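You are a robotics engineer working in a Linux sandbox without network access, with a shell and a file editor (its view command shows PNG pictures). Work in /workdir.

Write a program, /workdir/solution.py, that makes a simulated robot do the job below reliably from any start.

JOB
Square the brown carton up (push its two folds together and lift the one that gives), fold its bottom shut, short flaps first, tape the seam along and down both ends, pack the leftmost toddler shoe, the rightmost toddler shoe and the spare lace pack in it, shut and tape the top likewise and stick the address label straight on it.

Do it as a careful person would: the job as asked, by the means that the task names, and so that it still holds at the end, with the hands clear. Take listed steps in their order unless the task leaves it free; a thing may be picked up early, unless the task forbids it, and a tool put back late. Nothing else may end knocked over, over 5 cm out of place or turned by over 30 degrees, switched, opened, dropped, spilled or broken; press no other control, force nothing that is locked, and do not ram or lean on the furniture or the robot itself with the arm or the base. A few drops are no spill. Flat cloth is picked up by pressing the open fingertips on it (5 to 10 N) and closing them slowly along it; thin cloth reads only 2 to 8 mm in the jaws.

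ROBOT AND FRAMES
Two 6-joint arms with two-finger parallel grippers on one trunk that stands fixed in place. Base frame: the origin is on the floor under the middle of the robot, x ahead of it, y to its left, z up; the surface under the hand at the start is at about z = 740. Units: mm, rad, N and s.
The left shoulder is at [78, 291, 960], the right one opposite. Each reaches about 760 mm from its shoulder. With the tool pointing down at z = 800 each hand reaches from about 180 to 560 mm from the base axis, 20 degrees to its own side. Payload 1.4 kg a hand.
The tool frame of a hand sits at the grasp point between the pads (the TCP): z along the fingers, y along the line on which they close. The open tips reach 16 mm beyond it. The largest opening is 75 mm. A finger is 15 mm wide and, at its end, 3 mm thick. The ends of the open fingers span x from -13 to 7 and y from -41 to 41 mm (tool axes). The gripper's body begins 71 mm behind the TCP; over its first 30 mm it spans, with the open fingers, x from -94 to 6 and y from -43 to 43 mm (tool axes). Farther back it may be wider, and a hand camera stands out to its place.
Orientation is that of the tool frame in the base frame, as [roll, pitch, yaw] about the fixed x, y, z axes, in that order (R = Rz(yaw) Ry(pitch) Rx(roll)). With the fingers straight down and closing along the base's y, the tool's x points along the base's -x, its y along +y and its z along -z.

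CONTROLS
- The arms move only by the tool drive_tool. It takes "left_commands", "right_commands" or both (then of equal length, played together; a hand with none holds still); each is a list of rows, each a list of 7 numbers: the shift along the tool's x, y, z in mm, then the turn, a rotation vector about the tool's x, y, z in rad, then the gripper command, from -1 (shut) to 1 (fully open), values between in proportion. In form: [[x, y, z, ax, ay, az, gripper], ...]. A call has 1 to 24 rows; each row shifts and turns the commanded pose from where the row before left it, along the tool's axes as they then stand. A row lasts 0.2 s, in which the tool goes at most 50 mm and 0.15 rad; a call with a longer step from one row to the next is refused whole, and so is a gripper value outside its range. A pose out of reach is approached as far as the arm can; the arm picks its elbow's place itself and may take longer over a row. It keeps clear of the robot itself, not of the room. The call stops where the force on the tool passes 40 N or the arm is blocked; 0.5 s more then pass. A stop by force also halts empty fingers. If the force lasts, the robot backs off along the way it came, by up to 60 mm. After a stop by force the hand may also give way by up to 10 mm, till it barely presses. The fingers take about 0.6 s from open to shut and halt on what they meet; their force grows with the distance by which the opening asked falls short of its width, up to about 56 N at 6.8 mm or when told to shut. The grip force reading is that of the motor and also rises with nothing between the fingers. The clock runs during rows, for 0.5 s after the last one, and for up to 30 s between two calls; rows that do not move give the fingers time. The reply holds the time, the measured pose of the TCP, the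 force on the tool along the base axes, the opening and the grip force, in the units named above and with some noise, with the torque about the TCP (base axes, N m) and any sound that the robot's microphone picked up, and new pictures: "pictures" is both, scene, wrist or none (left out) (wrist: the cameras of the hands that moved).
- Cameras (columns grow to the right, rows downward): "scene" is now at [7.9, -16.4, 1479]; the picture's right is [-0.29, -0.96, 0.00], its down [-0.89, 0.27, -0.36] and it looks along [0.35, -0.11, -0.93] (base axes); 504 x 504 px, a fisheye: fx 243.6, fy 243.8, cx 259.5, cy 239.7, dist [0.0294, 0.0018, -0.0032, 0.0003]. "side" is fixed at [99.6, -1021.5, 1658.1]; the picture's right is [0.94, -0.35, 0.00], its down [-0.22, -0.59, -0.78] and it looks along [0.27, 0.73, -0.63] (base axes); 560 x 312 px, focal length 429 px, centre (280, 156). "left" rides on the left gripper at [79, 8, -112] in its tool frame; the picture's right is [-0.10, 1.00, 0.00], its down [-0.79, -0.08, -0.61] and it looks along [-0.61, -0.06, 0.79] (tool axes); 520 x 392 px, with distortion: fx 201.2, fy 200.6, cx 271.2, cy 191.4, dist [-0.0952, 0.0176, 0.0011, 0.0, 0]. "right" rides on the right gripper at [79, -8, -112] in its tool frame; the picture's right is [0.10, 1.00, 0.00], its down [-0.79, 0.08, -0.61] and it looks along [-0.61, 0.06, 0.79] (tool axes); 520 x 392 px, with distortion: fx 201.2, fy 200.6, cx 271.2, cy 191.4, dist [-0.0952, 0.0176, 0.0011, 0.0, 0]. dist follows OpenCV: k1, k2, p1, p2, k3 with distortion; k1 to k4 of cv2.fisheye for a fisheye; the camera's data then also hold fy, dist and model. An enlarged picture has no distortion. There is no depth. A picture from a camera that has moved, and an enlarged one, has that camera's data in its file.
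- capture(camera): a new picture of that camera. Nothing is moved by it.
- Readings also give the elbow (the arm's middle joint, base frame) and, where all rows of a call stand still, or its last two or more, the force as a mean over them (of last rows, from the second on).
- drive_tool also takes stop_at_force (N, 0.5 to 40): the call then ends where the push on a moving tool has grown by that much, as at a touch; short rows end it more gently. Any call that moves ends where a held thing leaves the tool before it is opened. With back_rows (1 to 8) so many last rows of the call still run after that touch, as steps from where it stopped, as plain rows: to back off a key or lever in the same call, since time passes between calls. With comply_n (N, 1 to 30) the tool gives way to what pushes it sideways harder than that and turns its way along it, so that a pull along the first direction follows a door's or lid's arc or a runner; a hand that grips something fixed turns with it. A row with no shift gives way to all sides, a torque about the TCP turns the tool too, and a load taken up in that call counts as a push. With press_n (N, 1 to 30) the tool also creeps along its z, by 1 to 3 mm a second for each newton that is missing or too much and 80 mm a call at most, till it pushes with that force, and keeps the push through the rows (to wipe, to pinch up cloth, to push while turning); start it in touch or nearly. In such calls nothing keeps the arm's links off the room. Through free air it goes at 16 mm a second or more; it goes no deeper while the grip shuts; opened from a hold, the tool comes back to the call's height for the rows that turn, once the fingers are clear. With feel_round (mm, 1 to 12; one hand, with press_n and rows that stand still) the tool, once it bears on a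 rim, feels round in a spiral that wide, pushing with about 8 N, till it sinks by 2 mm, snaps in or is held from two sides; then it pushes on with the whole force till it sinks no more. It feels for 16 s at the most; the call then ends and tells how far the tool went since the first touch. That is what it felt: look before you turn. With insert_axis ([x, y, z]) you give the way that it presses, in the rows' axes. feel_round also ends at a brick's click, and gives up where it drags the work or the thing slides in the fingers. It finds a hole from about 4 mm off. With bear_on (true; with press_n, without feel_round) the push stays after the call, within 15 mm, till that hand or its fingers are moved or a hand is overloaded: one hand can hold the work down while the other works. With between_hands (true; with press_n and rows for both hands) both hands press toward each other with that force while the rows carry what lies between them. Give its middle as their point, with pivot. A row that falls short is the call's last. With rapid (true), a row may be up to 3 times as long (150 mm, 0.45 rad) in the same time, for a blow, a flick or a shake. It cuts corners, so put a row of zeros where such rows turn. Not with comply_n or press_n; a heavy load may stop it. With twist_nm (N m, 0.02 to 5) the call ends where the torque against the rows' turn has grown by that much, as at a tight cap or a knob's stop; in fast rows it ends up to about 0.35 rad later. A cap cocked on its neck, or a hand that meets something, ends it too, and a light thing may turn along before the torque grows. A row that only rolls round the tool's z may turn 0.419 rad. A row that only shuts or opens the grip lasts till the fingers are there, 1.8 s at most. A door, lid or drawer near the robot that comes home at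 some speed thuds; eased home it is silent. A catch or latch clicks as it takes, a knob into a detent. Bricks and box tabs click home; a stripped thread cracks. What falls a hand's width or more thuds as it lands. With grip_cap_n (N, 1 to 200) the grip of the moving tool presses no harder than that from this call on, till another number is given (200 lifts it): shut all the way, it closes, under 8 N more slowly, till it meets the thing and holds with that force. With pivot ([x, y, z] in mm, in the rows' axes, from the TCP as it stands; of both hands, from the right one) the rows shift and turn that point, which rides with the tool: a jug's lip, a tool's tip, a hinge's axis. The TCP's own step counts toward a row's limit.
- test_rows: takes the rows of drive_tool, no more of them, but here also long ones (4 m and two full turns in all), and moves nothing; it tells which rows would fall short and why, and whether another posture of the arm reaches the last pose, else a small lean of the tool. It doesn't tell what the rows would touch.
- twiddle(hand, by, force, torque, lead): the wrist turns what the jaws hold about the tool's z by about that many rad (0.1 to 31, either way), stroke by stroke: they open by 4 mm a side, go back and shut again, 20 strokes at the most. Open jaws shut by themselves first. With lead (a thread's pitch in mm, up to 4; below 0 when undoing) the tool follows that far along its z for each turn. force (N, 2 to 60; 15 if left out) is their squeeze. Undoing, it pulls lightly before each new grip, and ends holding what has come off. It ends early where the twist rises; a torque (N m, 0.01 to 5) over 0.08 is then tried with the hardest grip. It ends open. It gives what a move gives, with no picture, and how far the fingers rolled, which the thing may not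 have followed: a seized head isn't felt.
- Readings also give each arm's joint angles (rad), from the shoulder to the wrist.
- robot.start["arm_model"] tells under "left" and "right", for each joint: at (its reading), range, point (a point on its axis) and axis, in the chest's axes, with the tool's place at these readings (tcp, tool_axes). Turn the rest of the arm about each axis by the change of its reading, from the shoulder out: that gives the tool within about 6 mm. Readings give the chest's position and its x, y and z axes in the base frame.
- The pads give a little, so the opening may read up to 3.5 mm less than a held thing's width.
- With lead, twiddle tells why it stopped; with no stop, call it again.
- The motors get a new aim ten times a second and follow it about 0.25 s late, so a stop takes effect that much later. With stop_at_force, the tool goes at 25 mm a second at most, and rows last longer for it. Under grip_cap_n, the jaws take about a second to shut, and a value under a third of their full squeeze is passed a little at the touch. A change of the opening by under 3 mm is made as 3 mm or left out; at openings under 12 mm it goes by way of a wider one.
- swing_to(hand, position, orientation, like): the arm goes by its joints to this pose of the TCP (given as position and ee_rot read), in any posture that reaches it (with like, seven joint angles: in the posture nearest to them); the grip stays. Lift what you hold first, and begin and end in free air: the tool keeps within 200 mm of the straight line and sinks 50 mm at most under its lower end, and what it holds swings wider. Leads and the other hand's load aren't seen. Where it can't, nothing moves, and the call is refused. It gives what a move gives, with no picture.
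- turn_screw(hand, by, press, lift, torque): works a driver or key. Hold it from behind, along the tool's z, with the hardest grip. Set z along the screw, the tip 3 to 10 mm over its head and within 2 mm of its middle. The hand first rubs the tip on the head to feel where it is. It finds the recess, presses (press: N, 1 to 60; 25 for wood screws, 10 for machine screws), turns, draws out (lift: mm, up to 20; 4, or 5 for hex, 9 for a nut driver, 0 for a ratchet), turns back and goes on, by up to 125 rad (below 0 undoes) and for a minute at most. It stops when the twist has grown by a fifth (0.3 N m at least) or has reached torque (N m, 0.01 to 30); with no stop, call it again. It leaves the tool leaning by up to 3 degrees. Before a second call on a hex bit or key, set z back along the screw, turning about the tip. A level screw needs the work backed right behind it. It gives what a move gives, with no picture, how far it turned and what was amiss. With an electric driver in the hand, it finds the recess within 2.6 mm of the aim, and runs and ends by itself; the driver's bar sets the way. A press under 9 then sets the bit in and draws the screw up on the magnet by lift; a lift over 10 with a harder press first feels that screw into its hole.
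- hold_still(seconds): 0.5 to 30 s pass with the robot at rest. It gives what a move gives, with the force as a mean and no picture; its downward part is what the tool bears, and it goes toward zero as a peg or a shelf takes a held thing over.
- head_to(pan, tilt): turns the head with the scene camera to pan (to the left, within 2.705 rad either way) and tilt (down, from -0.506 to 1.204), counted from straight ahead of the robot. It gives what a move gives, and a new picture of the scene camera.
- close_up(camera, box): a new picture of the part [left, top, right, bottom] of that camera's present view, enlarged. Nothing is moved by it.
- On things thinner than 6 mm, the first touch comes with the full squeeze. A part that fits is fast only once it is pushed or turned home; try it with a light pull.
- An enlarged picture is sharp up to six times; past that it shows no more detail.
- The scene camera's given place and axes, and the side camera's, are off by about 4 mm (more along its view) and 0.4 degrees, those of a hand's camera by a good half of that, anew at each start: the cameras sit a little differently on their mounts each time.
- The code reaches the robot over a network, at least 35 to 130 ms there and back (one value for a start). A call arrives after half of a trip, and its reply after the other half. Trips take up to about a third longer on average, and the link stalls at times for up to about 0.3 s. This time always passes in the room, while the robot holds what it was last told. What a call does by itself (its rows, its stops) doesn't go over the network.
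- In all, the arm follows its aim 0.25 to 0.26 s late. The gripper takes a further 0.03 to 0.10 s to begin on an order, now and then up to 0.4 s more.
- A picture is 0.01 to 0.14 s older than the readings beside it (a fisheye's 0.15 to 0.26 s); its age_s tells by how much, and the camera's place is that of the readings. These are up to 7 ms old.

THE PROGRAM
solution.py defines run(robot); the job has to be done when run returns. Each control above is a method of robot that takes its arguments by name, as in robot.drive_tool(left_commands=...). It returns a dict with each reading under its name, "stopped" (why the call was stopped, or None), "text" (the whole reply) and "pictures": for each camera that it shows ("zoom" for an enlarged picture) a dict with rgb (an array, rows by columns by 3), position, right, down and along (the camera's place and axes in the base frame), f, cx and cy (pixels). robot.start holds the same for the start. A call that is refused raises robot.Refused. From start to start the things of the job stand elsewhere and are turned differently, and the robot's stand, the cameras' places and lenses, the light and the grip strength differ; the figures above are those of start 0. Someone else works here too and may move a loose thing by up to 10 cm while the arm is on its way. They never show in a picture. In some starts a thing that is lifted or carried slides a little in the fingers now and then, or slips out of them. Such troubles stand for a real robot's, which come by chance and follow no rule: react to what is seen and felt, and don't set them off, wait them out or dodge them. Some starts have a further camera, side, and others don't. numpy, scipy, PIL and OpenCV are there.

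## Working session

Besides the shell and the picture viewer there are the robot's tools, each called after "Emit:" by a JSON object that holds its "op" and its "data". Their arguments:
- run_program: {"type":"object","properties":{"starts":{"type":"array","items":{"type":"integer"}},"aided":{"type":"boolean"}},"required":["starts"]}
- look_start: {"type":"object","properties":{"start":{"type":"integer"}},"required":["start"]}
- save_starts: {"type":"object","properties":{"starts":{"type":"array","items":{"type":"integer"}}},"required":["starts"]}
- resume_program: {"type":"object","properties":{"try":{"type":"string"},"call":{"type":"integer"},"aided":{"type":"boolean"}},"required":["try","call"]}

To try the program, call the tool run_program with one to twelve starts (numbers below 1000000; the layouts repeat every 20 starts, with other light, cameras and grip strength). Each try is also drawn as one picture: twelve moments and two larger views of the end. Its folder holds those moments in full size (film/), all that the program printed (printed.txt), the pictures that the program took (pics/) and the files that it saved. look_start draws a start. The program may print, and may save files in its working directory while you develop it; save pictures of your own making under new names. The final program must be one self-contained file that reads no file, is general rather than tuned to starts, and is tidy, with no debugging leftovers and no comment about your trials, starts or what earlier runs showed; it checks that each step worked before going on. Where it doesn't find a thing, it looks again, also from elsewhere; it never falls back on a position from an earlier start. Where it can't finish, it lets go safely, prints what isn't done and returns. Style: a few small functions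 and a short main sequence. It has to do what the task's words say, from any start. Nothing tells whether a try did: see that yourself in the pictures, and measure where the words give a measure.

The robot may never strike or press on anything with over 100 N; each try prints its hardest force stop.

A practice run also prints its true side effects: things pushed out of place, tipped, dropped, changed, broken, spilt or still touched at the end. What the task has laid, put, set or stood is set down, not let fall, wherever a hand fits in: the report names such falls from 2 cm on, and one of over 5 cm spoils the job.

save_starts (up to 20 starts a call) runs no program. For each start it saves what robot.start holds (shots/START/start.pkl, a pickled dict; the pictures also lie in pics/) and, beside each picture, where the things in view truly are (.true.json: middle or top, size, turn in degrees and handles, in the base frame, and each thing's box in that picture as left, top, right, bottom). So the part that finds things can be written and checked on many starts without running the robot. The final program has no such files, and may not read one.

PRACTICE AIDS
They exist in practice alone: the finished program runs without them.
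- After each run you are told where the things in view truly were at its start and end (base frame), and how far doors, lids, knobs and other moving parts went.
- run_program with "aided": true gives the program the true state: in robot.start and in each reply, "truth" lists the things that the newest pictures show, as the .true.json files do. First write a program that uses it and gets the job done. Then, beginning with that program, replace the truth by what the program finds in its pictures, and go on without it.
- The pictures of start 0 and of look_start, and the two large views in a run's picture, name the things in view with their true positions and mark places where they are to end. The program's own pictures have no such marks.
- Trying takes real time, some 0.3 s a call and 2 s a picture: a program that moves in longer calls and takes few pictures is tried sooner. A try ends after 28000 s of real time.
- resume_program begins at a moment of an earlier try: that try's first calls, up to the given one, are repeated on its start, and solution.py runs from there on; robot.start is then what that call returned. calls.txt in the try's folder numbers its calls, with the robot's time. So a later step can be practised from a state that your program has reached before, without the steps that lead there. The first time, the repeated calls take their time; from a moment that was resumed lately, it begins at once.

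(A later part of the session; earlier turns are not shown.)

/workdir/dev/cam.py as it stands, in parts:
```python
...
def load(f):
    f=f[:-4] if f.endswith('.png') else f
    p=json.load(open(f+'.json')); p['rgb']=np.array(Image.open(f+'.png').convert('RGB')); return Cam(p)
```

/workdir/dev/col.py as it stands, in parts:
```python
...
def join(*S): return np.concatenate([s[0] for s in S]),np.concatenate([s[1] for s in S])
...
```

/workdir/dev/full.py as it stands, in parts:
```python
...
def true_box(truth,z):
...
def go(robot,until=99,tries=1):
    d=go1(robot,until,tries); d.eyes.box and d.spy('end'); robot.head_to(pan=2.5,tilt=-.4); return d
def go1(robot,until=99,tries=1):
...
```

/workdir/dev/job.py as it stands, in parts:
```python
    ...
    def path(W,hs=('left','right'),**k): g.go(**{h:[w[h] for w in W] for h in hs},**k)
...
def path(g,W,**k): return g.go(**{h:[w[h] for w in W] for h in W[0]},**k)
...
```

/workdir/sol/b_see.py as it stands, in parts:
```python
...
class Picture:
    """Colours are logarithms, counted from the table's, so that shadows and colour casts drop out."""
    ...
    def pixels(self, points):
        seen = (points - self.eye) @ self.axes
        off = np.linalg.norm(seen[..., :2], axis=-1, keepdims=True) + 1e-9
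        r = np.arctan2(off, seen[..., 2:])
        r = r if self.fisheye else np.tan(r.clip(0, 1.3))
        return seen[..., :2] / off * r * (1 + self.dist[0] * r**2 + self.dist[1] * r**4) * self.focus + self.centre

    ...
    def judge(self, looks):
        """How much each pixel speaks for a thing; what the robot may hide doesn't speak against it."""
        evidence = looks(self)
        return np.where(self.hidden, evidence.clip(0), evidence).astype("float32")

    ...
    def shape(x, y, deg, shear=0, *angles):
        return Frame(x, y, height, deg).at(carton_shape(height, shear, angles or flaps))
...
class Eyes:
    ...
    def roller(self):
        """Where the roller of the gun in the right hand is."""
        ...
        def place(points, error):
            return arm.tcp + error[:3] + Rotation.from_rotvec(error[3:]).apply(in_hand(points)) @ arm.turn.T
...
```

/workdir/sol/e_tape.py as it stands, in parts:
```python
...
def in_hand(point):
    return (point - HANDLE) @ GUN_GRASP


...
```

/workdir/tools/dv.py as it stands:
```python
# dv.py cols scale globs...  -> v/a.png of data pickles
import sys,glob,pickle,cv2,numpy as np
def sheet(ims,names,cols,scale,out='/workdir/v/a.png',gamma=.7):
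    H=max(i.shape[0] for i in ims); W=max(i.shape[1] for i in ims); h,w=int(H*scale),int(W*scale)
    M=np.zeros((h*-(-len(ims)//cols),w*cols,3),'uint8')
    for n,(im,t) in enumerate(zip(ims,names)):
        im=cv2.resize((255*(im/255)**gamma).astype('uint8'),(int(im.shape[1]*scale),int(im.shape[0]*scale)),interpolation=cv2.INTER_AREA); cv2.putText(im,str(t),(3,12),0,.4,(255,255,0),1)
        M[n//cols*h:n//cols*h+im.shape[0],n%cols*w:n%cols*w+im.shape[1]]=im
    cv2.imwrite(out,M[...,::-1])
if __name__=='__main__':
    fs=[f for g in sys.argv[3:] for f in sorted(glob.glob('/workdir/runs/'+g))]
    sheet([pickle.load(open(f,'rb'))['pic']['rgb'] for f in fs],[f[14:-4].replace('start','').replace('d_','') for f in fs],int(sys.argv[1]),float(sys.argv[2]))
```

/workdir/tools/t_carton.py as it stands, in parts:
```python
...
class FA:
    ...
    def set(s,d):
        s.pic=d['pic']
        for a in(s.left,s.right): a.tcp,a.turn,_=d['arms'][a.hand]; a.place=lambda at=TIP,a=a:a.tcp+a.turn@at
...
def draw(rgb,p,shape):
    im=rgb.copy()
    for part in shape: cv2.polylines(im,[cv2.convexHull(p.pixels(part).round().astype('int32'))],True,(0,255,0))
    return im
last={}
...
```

Emit:
{"op": "run_program", "data": {"starts": [60,43,42,46], "aided": true}}

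```text
start 60: the program ran to its end; ended at 129 s after 56 calls; force stops 0; side effects: none; picture: runs/085_start60/film.png
truly, at the start (base frame, mm): toddler shoe middle [511.0, 138.0, 771.0], turned -123.0 degrees; brown carton inside top [297.0, -66.0, 828.0], turned -126.0 degrees; toddler shoe middle [458.0, 65.0, 771.0], turned -129.0 degrees; spare lace pack middle [656.0, 110.0, 754.0], turned -42.0 degrees; address label middle [611.0, 4.0, 815.0], turned -126.0 degrees; brown carton left wall middle [354.0, -64.0, 749.0], turned to 2.0 degrees (shut 90.0, open 0.0); brown carton front top flap middle [410.0, -147.0, 742.0], turned to 0.0 degrees (shut 90.0, open 0.0); brown carton back wall middle [234.0, -230.0, 752.0], turned to 178.0 degrees (shut 90.0, open 0.0); brown carton left top flap middle [427.0, -116.0, 749.0], turned to 0.0 degrees (shut 90.0, open 0.0); brown carton front bottom flap middle [257.0, -37.0, 742.0], turned to 0.0 degrees (shut 90.0, open 0.0); brown carton left bottom flap middle [281.0, -11.0, 749.0], turned to 0.0 degrees (shut 90.0, open 0.0); brown carton back top flap middle [311.0, -285.0, 752.0], turned to 0.0 degrees (shut 90.0, open 0.0); brown carton back bottom flap middle [158.0, -175.0, 752.0], turned to 0.0 degrees (shut 90.0, open 0.0); label feeder middle [633.0, -11.0, 777.0], turned -126.0 degrees; carton leaflet middle [632.0, -411.0, 873.0], turned -126.0 degrees
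truly, at the end (base frame, mm): brown carton middle [344.0, -213.0, 876.0], turned -49.0 degrees; toddler shoe middle [511.0, 138.0, 771.0], turned -123.0 degrees; brown carton inside top [409.0, -155.0, 921.0], turned -49.0 degrees; toddler shoe middle [458.0, 65.0, 771.0], turned -129.0 degrees; spare lace pack middle [656.0, 110.0, 754.0], turned -42.0 degrees; address label middle [611.0, 4.0, 815.0], turned -126.0 degrees; brown carton back bottom flap middle [502.0, -127.0, 970.0], turned to -7.6 degrees (shut 90.0, open 0.0); brown carton back wall middle [498.0, -131.0, 876.0], turned to 103.8 degrees (shut 90.0, open 0.0); brown carton left bottom flap middle [341.0, -81.0, 966.0], turned to 0.3 degrees (shut 90.0, open 0.0); brown carton right bottom flap middle [501.0, -264.0, 966.0], turned to -0.0 degrees (shut 90.0, open 0.0); brown carton front bottom flap middle [345.0, -212.0, 970.0], turned to 0.6 degrees (shut 90.0, open 0.0); brown carton left wall middle [341.0, -80.0, 876.0], turned to 76.2 degrees (shut 90.0, open 0.0); brown carton right wall middle [501.0, -263.0, 876.0], turned to 76.2 degrees (shut 90.0, open 0.0); brown carton back top flap middle [497.0, -131.0, 783.0], turned to 0.6 degrees (shut 90.0, open 0.0); brown carton left top flap middle [341.0, -81.0, 787.0], turned to 1.3 degrees (shut 90.0, open 0.0); brown carton right top flap middle [501.0, -264.0, 787.0], turned to -0.1 degrees (shut 90.0, open 0.0)
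truly, parts that move: brown carton left wall turns from 90 (shut) to 0 (open) degrees: 2 at the start, 2 to 135 on the way, 76.2 at the end; brown carton front top flap turns from 90 (shut) to 0 (open) degrees: 0 at the start, 0 to 0.3 on the way, 0.3 at the end; brown carton back wall turns from 90 (shut) to 0 (open) degrees: 178 at the start, 45 to 178 on the way, 103.8 at the end; brown carton left top flap turns from 90 (shut) to 0 (open) degrees: 0 at the start, 0 to 1.4 on the way, 1.3 at the end; brown carton front bottom flap turns from 90 (shut) to 0 (open) degrees: 0 at the start, 0 to 0.7 on the way, 0.6 at the end; brown carton left bottom flap turns from 90 (shut) to 0 (open) degrees: 0 at the start, 0 to 0.4 on the way, 0.3 at the end; brown carton back top flap turns from 90 (shut) to 0 (open) degrees: 0 at the start, 0 to 0.6 on the way, 0.6 at the end; brown carton back bottom flap turns from 90 (shut) to 0 (open) degrees: 0 at the start, -27 to 0 on the way, -7.6 at the end
   z tape gun err [-70.   8.  51.] 
== 0look_round: call 8 t6
   span 16.5 -24.54343519531824
   box (318,-219,828,-88) th87 
== 1square_up: call 45 t103
   ! 54 left hand out of reach, approached as far as the arm can: row 1 (row 1: the arm can't take that pose from this posture; short by 0.0 mm and 0.052 rad)
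TROUBLE an arm fell short
    > (421,-172,876,-49) th77 bb-8

start 43: the program ran to its end; ended at 526 s after 272 calls; force stops 0; side effects: none; picture: runs/085_start43/film.png
truly, at the start (base frame, mm): brown carton middle [405.0, -44.0, 742.0], turned -102.0 degrees; toddler shoe middle [570.0, 231.0, 771.0], turned -128.0 degrees; brown carton inside top [362.0, -34.0, 828.0], turned -102.0 degrees; toddler shoe middle [501.0, 129.0, 771.0], turned -113.0 degrees; spare lace pack middle [434.0, 261.0, 754.0], turned -31.0 degrees; address label middle [673.0, 30.0, 815.0], turned -102.0 degrees; brown carton back bottom flap middle [278.0, -190.0, 752.0], turned to 0.0 degrees (shut 90.0, open 0.0); brown carton front bottom flap middle [313.0, -24.0, 742.0], turned to 0.0 degrees (shut 90.0, open 0.0); brown carton back wall middle [369.0, -210.0, 752.0], turned to 178.0 degrees (shut 90.0, open 0.0); brown carton left bottom flap middle [325.0, 9.0, 749.0], turned to 0.0 degrees (shut 90.0, open 0.0); brown carton left wall middle [413.0, -9.0, 749.0], turned to 2.0 degrees (shut 90.0, open 0.0); brown carton back top flap middle [461.0, -230.0, 752.0], turned to 0.0 degrees (shut 90.0, open 0.0); brown carton front top flap middle [497.0, -63.0, 742.0], turned to 0.0 degrees (shut 90.0, open 0.0); brown carton left top flap middle [500.0, -28.0, 749.0], turned to 0.0 degrees (shut 90.0, open 0.0); red tape gun middle [242.0, -484.0, 769.0], turned 49.0 degrees; label feeder middle [699.0, 24.0, 777.0], turned -102.0 degrees
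truly, at the end (base frame, mm): brown carton middle [399.0, -249.0, 864.0], turned -156.0 degrees; toddler shoe middle [570.0, 231.0, 771.0], turned -128.0 degrees; brown carton inside top [496.0, -256.0, 863.0], turned -156.0 degrees; toddler shoe middle [501.0, 129.0, 771.0], turned -113.0 degrees; spare lace pack middle [434.0, 261.0, 754.0], turned -31.0 degrees; address label middle [673.0, 30.0, 815.0], turned -102.0 degrees; red tape gun middle [245.0, -482.0, 769.0], turned 48.0 degrees; shoe wipe middle [165.0, -674.0, 747.0], its own corners [[159.0, -665.0, 749.0], [160.0, -677.0, 744.0], [172.0, -684.0, 746.0], [173.0, -676.0, 741.0]], 49% lying open; yellow tub middle [262.0, -806.0, 767.0], turned -32.0 degrees; brown carton front bottom flap middle [459.0, -279.0, 863.0], turned to 90.2 degrees (shut 90.0, open 0.0); unlaced sneaker middle [67.0, -845.0, 800.0], turned 148.0 degrees; brown carton left bottom flap middle [497.0, -258.0, 942.0], turned to 90.7 degrees (shut 90.0, open 0.0); brown carton left wall middle [479.0, -215.0, 985.0], turned to 90.0 degrees (shut 90.0, open 0.0); brown carton front top flap middle [363.0, -163.0, 863.0], turned to 0.8 degrees (shut 90.0, open 0.0)
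truly, parts that move: brown carton back bottom flap turns from 90 (shut) to 0 (open) degrees: 0 at the start, -26.4 to 90.4 on the way, 90.2 at the end; brown carton front bottom flap turns from 90 (shut) to 0 (open) degrees: 0 at the start, -2 to 90.4 on the way, 90.2 at the end; brown carton back wall turns from 90 (shut) to 0 (open) degrees: 178 at the start, 45 to 178 on the way, 90 at the end; brown carton left bottom flap turns from 90 (shut) to 0 (open) degrees: 0 at the start, 0 to 160.5 on the way, 90.7 at the end; brown carton left wall turns from 90 (shut) to 0 (open) degrees: 2 at the start, 2 to 135 on the way, 90 at the end; brown carton back top flap turns from 90 (shut) to 0 (open) degrees: 0 at the start, -5.9 to 10.3 on the way, 0.2 at the end; brown carton front top flap turns from 90 (shut) to 0 (open) degrees: 0 at the start, -1.9 to 7.7 on the way, 0.8 at the end; brown carton left top flap turns from 90 (shut) to 0 (open) degrees: 0 at the start, 0 to 1.9 on the way, 1.6 at the end
== 0look_round: call 8 t6
   span 16.5 -24.375673808403747
   box (327,-89,829,-90) th89 
== 1square_up: call 36 t84
   box (398,-140,876,-46) th73 
== 2stand_up: call 50 t115
   box (401,-154,876,-42) th81 bb-7
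   box (414,-152,876,-48) th86 bb-7 lb22 q1.00/0.73
    > (414,-152,876,-48) th88 bb-7 lb160
== 3fold_left_flap: call 79 t170
   box (414,-150,876,-48) th88 bb-7 lb111
    > (412,-152,876,-46) th89 bb-7 lb91 rb100
    > (421,-156,884,-47) th89 bb-7 bt4 fb16 lb157 rb148
== 4fold_right_flap: call 107 t215
   box (414,-151,876,-48) th89 fb4 lb93 rb83
   box (418,-148,877,-45) th88 fb4 lb93 rb83
   box (415,-152,877,-47) th89 fb4 lb93 rb83
    > (411,-150,878,-47) th92 bb83 fb4 lb93 rb89
    > (413,-150,876,-47) th91 bb46 fb4 lb93 rb86
== 5roll_flap: call 125 t252
   box (413,-150,876,-47) th91 fb4 lb93 rb86
   box (412,-148,877,-45) th92 bb46 lb93 rb85
   box (416,-148,877,-47) th92 bb46 lb93 rb85
    > (422,-153,876,-48) th90 bb44 fb83 lb93 rb89
    > (422,-153,876,-48) th90 bb44 fb45 lb93 rb87
== 6roll_flap: call 142 t286
   box (422,-153,876,-48) th90 fb45 lb93
   r tape gun err [6. 5. 3.] 
    > (420,-154,876,-48) th90 bb83 fb90 lb93 rb90
   roller off 1 err 4 m0.67
   roller off 8 err 9 m0.66
   ! 199 heard: snap, rip
   roller off 3 err 1 m0.71
   ! 224 heard: snap
    > (420,-155,876,-48) th90 bb90 fb90 lb93 rb91
    > (408,-135,905,-48) th90 bb90 fb90 lb93
    > (408,-135,905,-47) th90 bb90 fb90 lb93
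   box (392,-110,876,-46) th90 bb90 fb90 lb92
   tape #########################....................###########################################
== 7tape: call 239 t454
    > c [351. -94. 864.] phi 90 b 0
    > c [351. -94. 864.] phi 90 b 0
   box (351,-93,864,0) th90 fb90 ERR [-3.  1.] -38
   tape 0.0
== 8turn_on_end: call 256 t489
   box (351,-93,864,0) th90 fb90 ERR [-4.  1.] -38
    > c [ 431. -118.  864.] phi 90 b 0
    > c [ 471. -186.  864.] phi 90 b 0
   box (479,-215,864,0) th90 fb90 lb91 ERR [-6. 20.] -71
   tape 0.0
TROUBLE the carton hasn't swung round
    > (479,-215,864,0) th90 fb90 lb91

start 42: the program ran to its end; ended at 80 s after 39 calls; force stops 0; side effects: shoe carton back is still touched; shoe carton is still touched; picture: runs/085_start42/film.png
truly, at the start (base frame, mm): toddler shoe middle [526.0, -23.0, 771.0], turned -140.0 degrees; brown carton inside top [263.0, -156.0, 828.0], turned -143.0 degrees; toddler shoe middle [455.0, -77.0, 771.0], turned -146.0 degrees; spare lace pack middle [412.0, 104.0, 754.0], turned 46.0 degrees; address label middle [584.0, -180.0, 815.0], turned -143.0 degrees; brown carton left top flap middle [372.0, -241.0, 749.0], turned to 0.0 degrees (shut 90.0, open 0.0); brown carton front top flap middle [347.0, -266.0, 742.0], turned to 0.0 degrees (shut 90.0, open 0.0); brown carton left wall middle [318.0, -170.0, 749.0], turned to 2.0 degrees (shut 90.0, open 0.0); brown carton left bottom flap middle [263.0, -98.0, 749.0], turned to 0.0 degrees (shut 90.0, open 0.0); brown carton front bottom flap middle [233.0, -116.0, 742.0], turned to 0.0 degrees (shut 90.0, open 0.0); brown carton back top flap middle [212.0, -369.0, 752.0], turned to 0.0 degrees (shut 90.0, open 0.0);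 brown carton back wall middle [155.0, -294.0, 752.0], turned to 178.0 degrees (shut 90.0, open 0.0); brown carton right top flap middle [181.0, -387.0, 745.0], turned to -0.0 degrees (shut 90.0, open 0.0); brown carton back bottom flap middle [98.0, -220.0, 752.0], turned to 0.0 degrees (shut 90.0, open 0.0); label feeder middle [599.0, -201.0, 777.0], turned -143.0 degrees; carton leaflet middle [482.0, -583.0, 873.0], turned -143.0 degrees
truly, at the end (base frame, mm): brown carton middle [309.0, -231.0, 746.0], turned -89.0 degrees; toddler shoe middle [526.0, -23.0, 771.0], turned -140.0 degrees; brown carton inside top [264.0, -235.0, 833.0], turned -89.0 degrees; toddler shoe middle [455.0, -77.0, 771.0], turned -146.0 degrees; spare lace pack middle [412.0, 104.0, 754.0], turned 46.0 degrees; address label middle [584.0, -180.0, 815.0], turned -143.0 degrees; brown carton left wall middle [308.0, -196.0, 754.0], turned to 2.0 degrees (shut 90.0, open 0.0); brown carton back wall middle [312.0, -401.0, 750.0], turned to 178.0 degrees (shut 90.0, open 0.0); brown carton right top flap middle [403.0, -434.0, 742.0], turned to 0.0 degrees (shut 90.0, open 0.0); brown carton left top flap middle [398.0, -195.0, 754.0], turned to 0.0 degrees (shut 90.0, open 0.0); brown carton back top flap middle [406.0, -399.0, 751.0], turned to -1.2 degrees (shut 90.0, open 0.0); brown carton left bottom flap middle [218.0, -198.0, 754.0], turned to 0.2 degrees (shut 90.0, open 0.0); brown carton back bottom flap middle [219.0, -403.0, 750.0], turned to 0.0 degrees (shut 90.0, open 0.0); brown carton front top flap middle [403.0, -229.0, 746.0], turned to 0.0 degrees (shut 90.0, open 0.0); brown carton front bottom flap middle [215.0, -233.0, 746.0], turned to 0.0 degrees (shut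 90.0, open 0.0); carton leaflet middle [519.0, -603.0, 873.0], turned -146.0 degrees
truly, parts that move: brown carton left top flap turns from 90 (shut) to 0 (open) degrees: 0 at the start, 0 to 0 on the way, 0 at the end; brown carton front top flap turns from 90 (shut) to 0 (open) degrees: 0 at the start, 0 to 0 on the way, 0 at the end; brown carton left wall turns from 90 (shut) to 0 (open) degrees: 2 at the start, 2 to 2 on the way, 2 at the end; brown carton left bottom flap turns from 90 (shut) to 0 (open) degrees: 0 at the start, 0 to 0.3 on the way, 0.2 at the end; brown carton front bottom flap turns from 90 (shut) to 0 (open) degrees: 0 at the start, 0 to 0 on the way, 0 at the end; brown carton back top flap turns from 90 (shut) to 0 (open) degrees: 0 at the start, -1.4 to 0.5 on the way, -1.2 at the end; brown carton back wall turns from 90 (shut) to 0 (open) degrees: 178 at the start, 178 to 178 on the way, 178 at the end; brown carton right top flap turns from 90 (shut) to 0 (open) degrees: -0 at the start, -0.1 to -0 on the way, 0 at the end
   z label err [-1.  1. -0.]  q1.32/0.64
   z tape gun err [5. 0. 1.]  q0.69/0.83
== 0look_round: call 8 t6
TROUBLE the fingertips aren't at the folds

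start 46: the program ran to its end; ended at 368 s after 195 calls; force stops 0; side effects: shoe carton back bottom is still touched; shoe carton front bottom is still touched; parcel gun is still touched; picture: runs/085_start46/film.png
truly, at the start (base frame, mm): brown carton middle [331.0, -134.0, 742.0], turned -107.0 degrees; toddler shoe middle [585.0, 53.0, 771.0], turned -135.0 degrees; brown carton inside top [288.0, -121.0, 828.0], turned -107.0 degrees; toddler shoe middle [472.0, 11.0, 771.0], turned -118.0 degrees; spare lace pack middle [477.0, 171.0, 754.0], turned 84.0 degrees; address label middle [614.0, -145.0, 815.0], turned -96.0 degrees; brown carton left wall middle [341.0, -100.0, 749.0], turned to 2.0 degrees (shut 90.0, open 0.0); brown carton left bottom flap middle [255.0, -74.0, 749.0], turned to 0.0 degrees (shut 90.0, open 0.0); brown carton front bottom flap middle [241.0, -107.0, 742.0], turned to 0.0 degrees (shut 90.0, open 0.0); brown carton left top flap middle [427.0, -126.0, 749.0], turned to 0.0 degrees (shut 90.0, open 0.0); brown carton front top flap middle [421.0, -161.0, 742.0], turned to 0.0 degrees (shut 90.0, open 0.0); brown carton back wall middle [282.0, -297.0, 752.0], turned to 178.0 degrees (shut 90.0, open 0.0); brown carton back bottom flap middle [192.0, -270.0, 752.0], turned to 0.0 degrees (shut 90.0, open 0.0); brown carton back top flap middle [372.0, -324.0, 752.0], turned to 0.0 degrees (shut 90.0, open 0.0); label feeder middle [640.0, -147.0, 777.0], turned -96.0 degrees
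truly, at the end (base frame, mm): brown carton middle [342.0, -236.0, 876.0], turned -52.0 degrees; toddler shoe middle [585.0, 53.0, 771.0], turned -135.0 degrees; brown carton inside top [410.0, -182.0, 921.0], turned -52.0 degrees; toddler shoe middle [472.0, 11.0, 771.0], turned -118.0 degrees; spare lace pack middle [477.0, 171.0, 754.0], turned 84.0 degrees; address label middle [614.0, -145.0, 815.0], turned -96.0 degrees; brown carton left bottom flap middle [362.0, -123.0, 918.0], turned to 96.9 degrees (shut 90.0, open 0.0); red tape gun middle [491.0, -308.0, 1020.0], turned -59.0 degrees; brown carton front bottom flap middle [376.0, -209.0, 930.0], turned to 86.6 degrees (shut 90.0, open 0.0); brown carton left wall middle [337.0, -88.0, 876.0], turned to 87.9 degrees (shut 90.0, open 0.0); brown carton back bottom flap middle [448.0, -160.0, 927.0], turned to 90.3 degrees (shut 90.0, open 0.0); brown carton back wall middle [482.0, -133.0, 876.0], turned to 92.1 degrees (shut 90.0, open 0.0); brown carton right bottom flap middle [461.0, -246.0, 923.0], turned to 90.0 degrees (shut 90.0, open 0.0); brown carton left top flap middle [337.0, -89.0, 786.0], turned to 1.1 degrees (shut 90.0, open 0.0); brown carton right wall middle [487.0, -280.0, 876.0], turned to 87.9 degrees (shut 90.0, open 0.0); brown carton front top flap middle [339.0, -238.0, 783.0], turned to -3.8 degrees (shut 90.0, open 0.0)
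truly, parts that move: brown carton left wall turns from 90 (shut) to 0 (open) degrees: 2 at the start, 2 to 135 on the way, 87.9 at the end; brown carton left bottom flap turns from 90 (shut) to 0 (open) degrees: 0 at the start, 0 to 162.6 on the way, 96.9 at the end; brown carton front bottom flap turns from 90 (shut) to 0 (open) degrees: 0 at the start, 0 to 86.6 on the way, 86.6 at the end; brown carton left top flap turns from 90 (shut) to 0 (open) degrees: 0 at the start, 0 to 1.3 on the way, 1.1 at the end; brown carton front top flap turns from 90 (shut) to 0 (open) degrees: 0 at the start, -3.8 to 0.9 on the way, -3.8 at the end; brown carton back wall turns from 90 (shut) to 0 (open) degrees: 178 at the start, 45 to 178 on the way, 92.1 at the end; brown carton back bottom flap turns from 90 (shut) to 0 (open) degrees: 0 at the start, -31 to 90.3 on the way, 90.3 at the end; brown carton back top flap turns from 90 (shut) to 0 (open) degrees: 0 at the start, 0 to 6.2 on the way, 6.2 at the end
   z tape gun err [-75.   3.  38.]  q0.39/0.65
   z tape gun err [-75.   3.  38.]  q0.39/0.65
   r tape gun err [33. 21. -3.] 
== 0look_round: call 11 t8
   span 16.5 -20.60244009852528
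   box (304,-192,829,-93) th88 
== 1square_up: call 48 t103
   box (385,-197,876,-53) th74 
== 2stand_up: call 62 t132
   box (396,-220,877,-44) th84 bb-10
   box (409,-216,877,-50) th89 bb-10 lb20 rb4 q1.00/0.78
    > (410,-219,878,-49) th88 bb-10 lb162
== 3fold_left_flap: call 91 t184
   box (406,-215,876,-49) th88 bb-10 lb93
    > (404,-213,876,-49) th90 bb-10 lb93 rb96
    > (414,-216,877,-48) th95 bb-10 bt5 fb18 lb163 rb154
== 4fold_right_flap: call 117 t225
   box (406,-220,876,-46) th91 fb6 lb97 rb88
   box (402,-220,878,-47) th89 fb6 lb97 rb88
   box (402,-212,877,-51) th90 fb6 lb97 rb88
    > (406,-219,881,-52) th88 bb80 fb6 lb97 rb89
    > (405,-219,876,-52) th90 bb45 fb6 lb97 rb88
== 5roll_flap: call 134 t259
   box (405,-219,876,-52) th90 fb6 lb97 rb88
   box (402,-227,878,-54) th89 bb44 lb97 rb88
   box (404,-213,877,-53) th89 bb44 lb97 rb88
    > (414,-198,879,-53) th88 bb44 bt6 fb82 lb99 rb89
    > (412,-200,876,-52) th88 bb44 fb46 lb97 rb89
== 6roll_flap: call 153 t294
   box (413,-200,876,-52) th88 fb46 rb89
   r tape gun err [23. -7. -2.] 
    > (416,-197,876,-52) th88 bb90 bt4 fb85 lb97
   roller off 20 err 1 m0.69
   ! 193 right hand out of reach, approached as far as the arm can: row 10 (row 10: the arm would meet the other arm; short by 3.0 mm and 0.017 rad) heard: sna
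TROUBLE an arm fell short
    > (412,-184,876,-52) th88 bb90 fb87 ft-4 lb97 rb90
```

```bash
cd /workdir; sed -i 's/ robot.head_to(pan=2.5,tilt=-.4);//' dev/full.py
python tools/dv.py 4 0.62 '085_start43/d_22[7-9]*' '085_start43/d_230*' '085_start43/d_24[1-9]*' '085_start43/d_26*'; cut -c1-50 runs/085_start46/log.txt | paste - -;  sed -n '15,30p' runs/085_start43/log.txt | cut -c1-50 | paste - -; tail -4 runs/084_start23/log.txt
```

```text
  172 20 92 > 169 0 26 F 0.3 0.9 -1.8  	  168 -12 92 > 168 4 -6 F 0.2 -0.0 -0.7  
  146 -12 92 > 127 -2 -16 F -0.2 -1.0 0.3  	  127 -12 92 > 124 -3 -14 F -3.0 -0.1 0.3  
  124 -12 92 > 122 -1 -13 F -5.4 0.2 0.4  rip 	  122 4 92 > 121 -1 0 F -5.6 0.3 1.1  rip 
  122 20 92 > 122 1 20 F -5.5 -0.4 1.4  rip 	  122 32 92 > 122 1 32 F -5.4 -0.9 1.4  
  122 38 92 > 117 1 45 F -1.7 -0.0 -0.8  rip 	  122 43 92 > 115 0 46 F -1.7 0.1 -1.8  
  122 48 92 > 114 0 47 F -1.7 -0.4 -1.7  	  122 53 92 > 113 -2 48 F -1.7 -0.6 -0.9  
  122 58 92 > 109 -5 53 F -1.6 0.4 -0.7  	  105 55 92 > 104 0 54 F 0.1 -0.2 -0.2  
  105 54 92 > 107 1 53 F -0.1 -1.2 -0.8  	  105 50 92 > 122 -11 21 F -2.5 -2.5 0.9  
  82 21 92 > 120 -15 -1 F -6.7 -2.4 0.1  rip 	  80 65 90 > 114 -12 44 F -13.1 -5.5 0.4  
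  141 68 92 > 124 0 65 F -1.0 -0.5 0.3  	  124 67 92 > 126 0 69 F -0.1 -0.1 -0.3  
  124 69 92 > 125 -1 66 F -0.1 -0.2 -0.8  	  124 63 92 > 120 -5 54 F -0.2 0.3 -5.6  rip 
  101 54 92 > 104 0 54 F -0.4 0.0 -6.8  	  80 65 90 > 83 0 64 F -0.6 -0.4 -7.6  
  60 64 88 > 60 0 64 F -0.7 -0.5 -8.0  	  45 64 82 > 45 0 65 F -0.8 -0.5 -8.0  
  30 65 77 > 30 0 65 F -0.8 -0.6 -8.0  rip 	  15 65 72 > 17 -1 66 F -0.9 0.3 -8.6  
  0 66 67 > 0 1 67 F -1.1 -0.5 -7.4  	  -15 67 61 > -16 0 67 F -1.0 -0.6 -8.0  
  -30 67 55 > -28 0 67 F -1.4 -1.2 -7.6  	  -45 67 49 > -43 0 67 F -2.3 -2.4 -7.1  snap, rip
  -60 67 43 > -58 0 67 F -2.8 -2.9 -7.7  	  -75 67 36 > -72 -2 67 F -2.9 -2.6 -8.1  rip 
  -30 67 55 > -26 0 67 F -1.7 -2.0 -7.1  rip 
  -45 67 49 > -43 0 67 F -1.9 -2.0 -8.0  
  -60 67 43 > -57 -1 68 F -1.8 -1.4 -8.4  rip 
  -75 68 36 > -69 -4 68 F -2.4 -1.2 -8.0  rip 
```

View /workdir/v/a.png

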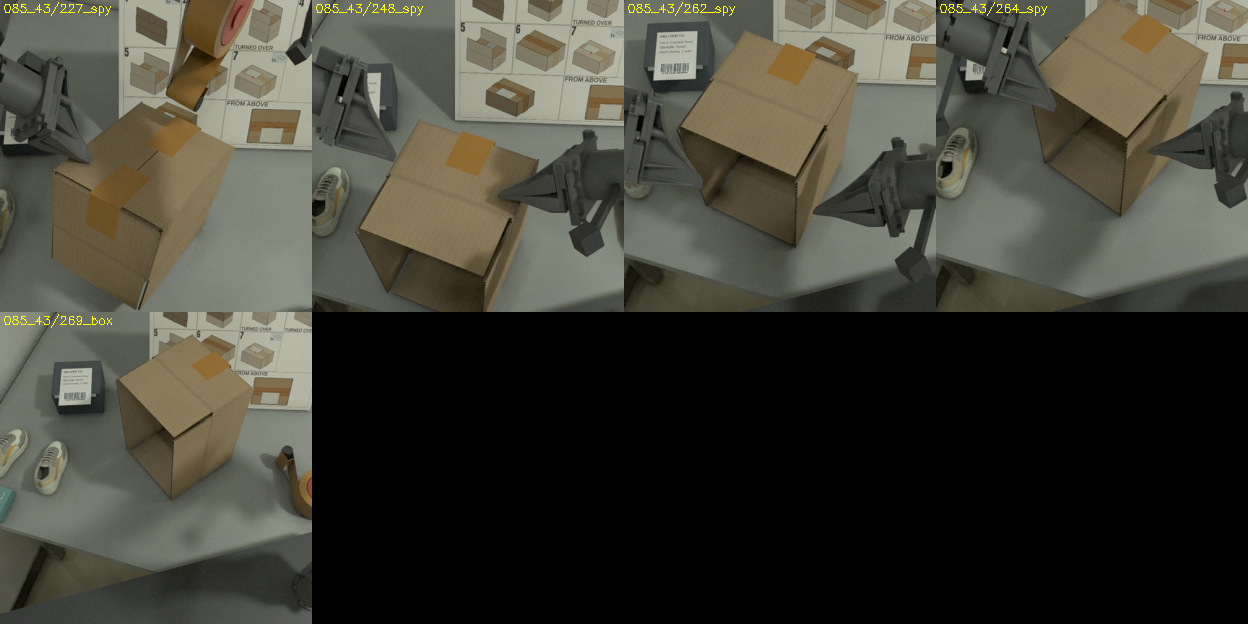

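```bash
cd /workdir; ls runs/085_start43/d_2[23]*; python - <<'E'
import sys; sys.path[:0]=['/workdir/dev','/workdir/tools']
from full import *
from dv import sheet
ims=[]
for f in sorted(glob.glob('/workdir/runs/085_start43/d_2[23]*spy*')):
    d=pickle.load(open(f,'rb')); t=true_box(d['truth'],876); tcp,R,_=d['arms']['left']; tip=tcp+R@TIP; B=np.c_[t['a'],t['b'],np.cross(t['a'],t['b'])]; print((tip-t['c'])@B,(B[2]*57).round(),[(x['name'][13:],x.get('now')) for x in d['truth'] if 'bottom' in x['name']])
    u,v=Picture(d['pic']).pixels(tip).astype(int); ims.append(cv2.resize(np.pad(d['pic']['rgb'],((80,80),(80,80),(0,0)))[v:v+160,u:u+160],(400,400)))
sheet(ims,range(9),3,1)
E
```

```text
runs/085_start43/d_225_spy.pkl
runs/085_start43/d_227_spy.pkl
runs/085_start43/d_236_spy.pkl
runs/085_start43/d_238_box.pkl
[-73.4  67.8  56.3] [ 0.  0. 57.] [('left bottom flap', 93.1), ('back bottom flap', 90.4), ('front bottom flap', 90.3), ('right bottom flap', 91.1)]
[-75.7  67.   65.3] [-17.   0.  55.] [('left bottom flap', 93.1), ('back bottom flap', 90.3), ('front bottom flap', 90.3)]
[-75.8  66.   66.1] [-17.   0.  54.] [('left bottom flap', 93.1), ('back bottom flap', 90.3), ('front bottom flap', 90.2)]
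```

View /workdir/v/a.png

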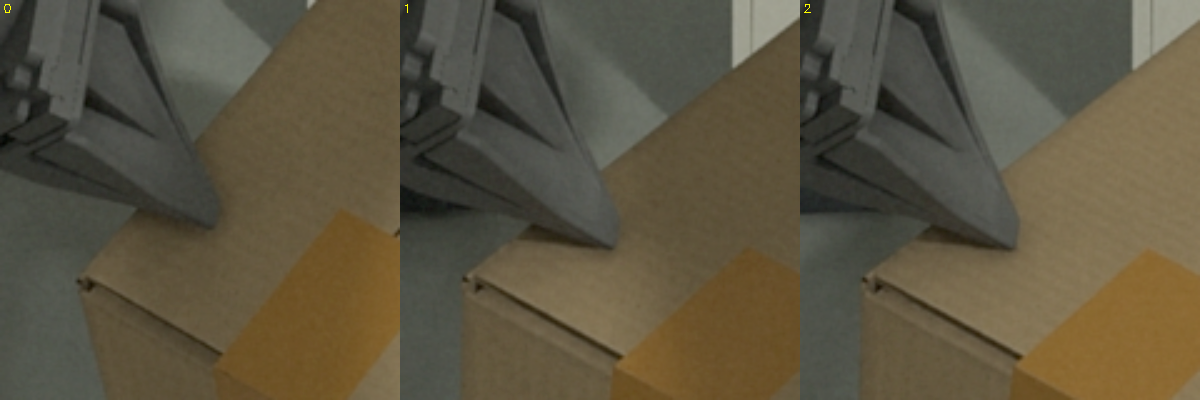

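```bash
cd /workdir; cat > tools/t_roller.py <<'E'
import sys; sys.path[:0]=['/workdir/dev','/workdir/tools']
from t_carton import *
ims=[];N=[]; fits={}
_f=Picture.fit
def fit(s,looks,shape,*a,**k):
    r=_f(s,looks,shape,*a,**k); fits['s']=shape(*r[0]); fits['e']=r[0]; fits['ev']=s.judge(looks); return r
Picture.fit=fit
for run in sorted(glob.glob('/workdir/runs/'+sys.argv[1])):
    fs=sorted(glob.glob(run+'/d_*roller*'))
    if not fs: continue
    A=FA(run); e=Eyes(A); o=[]
    for f in fs:
        d=pickle.load(open(f,'rb')); A.set(d); r=e.roller(); G=A.right.turn@GUN_GRASP.T; p=last['p']; n=A.right.place(in_hand(ROLLER))
        o+=['off %3.0f err %3.0f'%((d['p']-n)@G[:,2],(r-d['p'])@G[:,2])]
        im=d['pic']['rgb'].copy()
        if len(sys.argv)>2: im[...,2]=np.where(fits['ev']>0,160,im[...,2])
        im=draw(im,p,fits['s']); cv2.line(im,*[p.pixels(d['p']+k*G[:,2]).astype(int).tolist() for k in(-25,25)],(255,255,255)); u,v=p.pixels(A.right.place(in_hand(vec(40,-20,0)))).astype(int)
        ims.append(np.pad(im,((200,200),(200,200),(0,0)))[v+50:v+350,u+70:u+330]); N.append(run[14:17]+run[-2:]+o[-1])
    print(run[14:],' | '.join(o))
sheet(ims[:15],N,5,1)
E
python tools/t_roller.py '08[2-5]*'
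```

```text
082_start28 off  -7 err   1 | off  -6 err   1 | off  -0 err  10
084_start23 off   7 err   4 | off   9 err   9
084_start26 off  11 err   3 | off   7 err   1 | off  20 err -11
085_start43 off  -3 err   6 | off  -2 err  11 | off   2 err   1
085_start46 off  19 err   1
```

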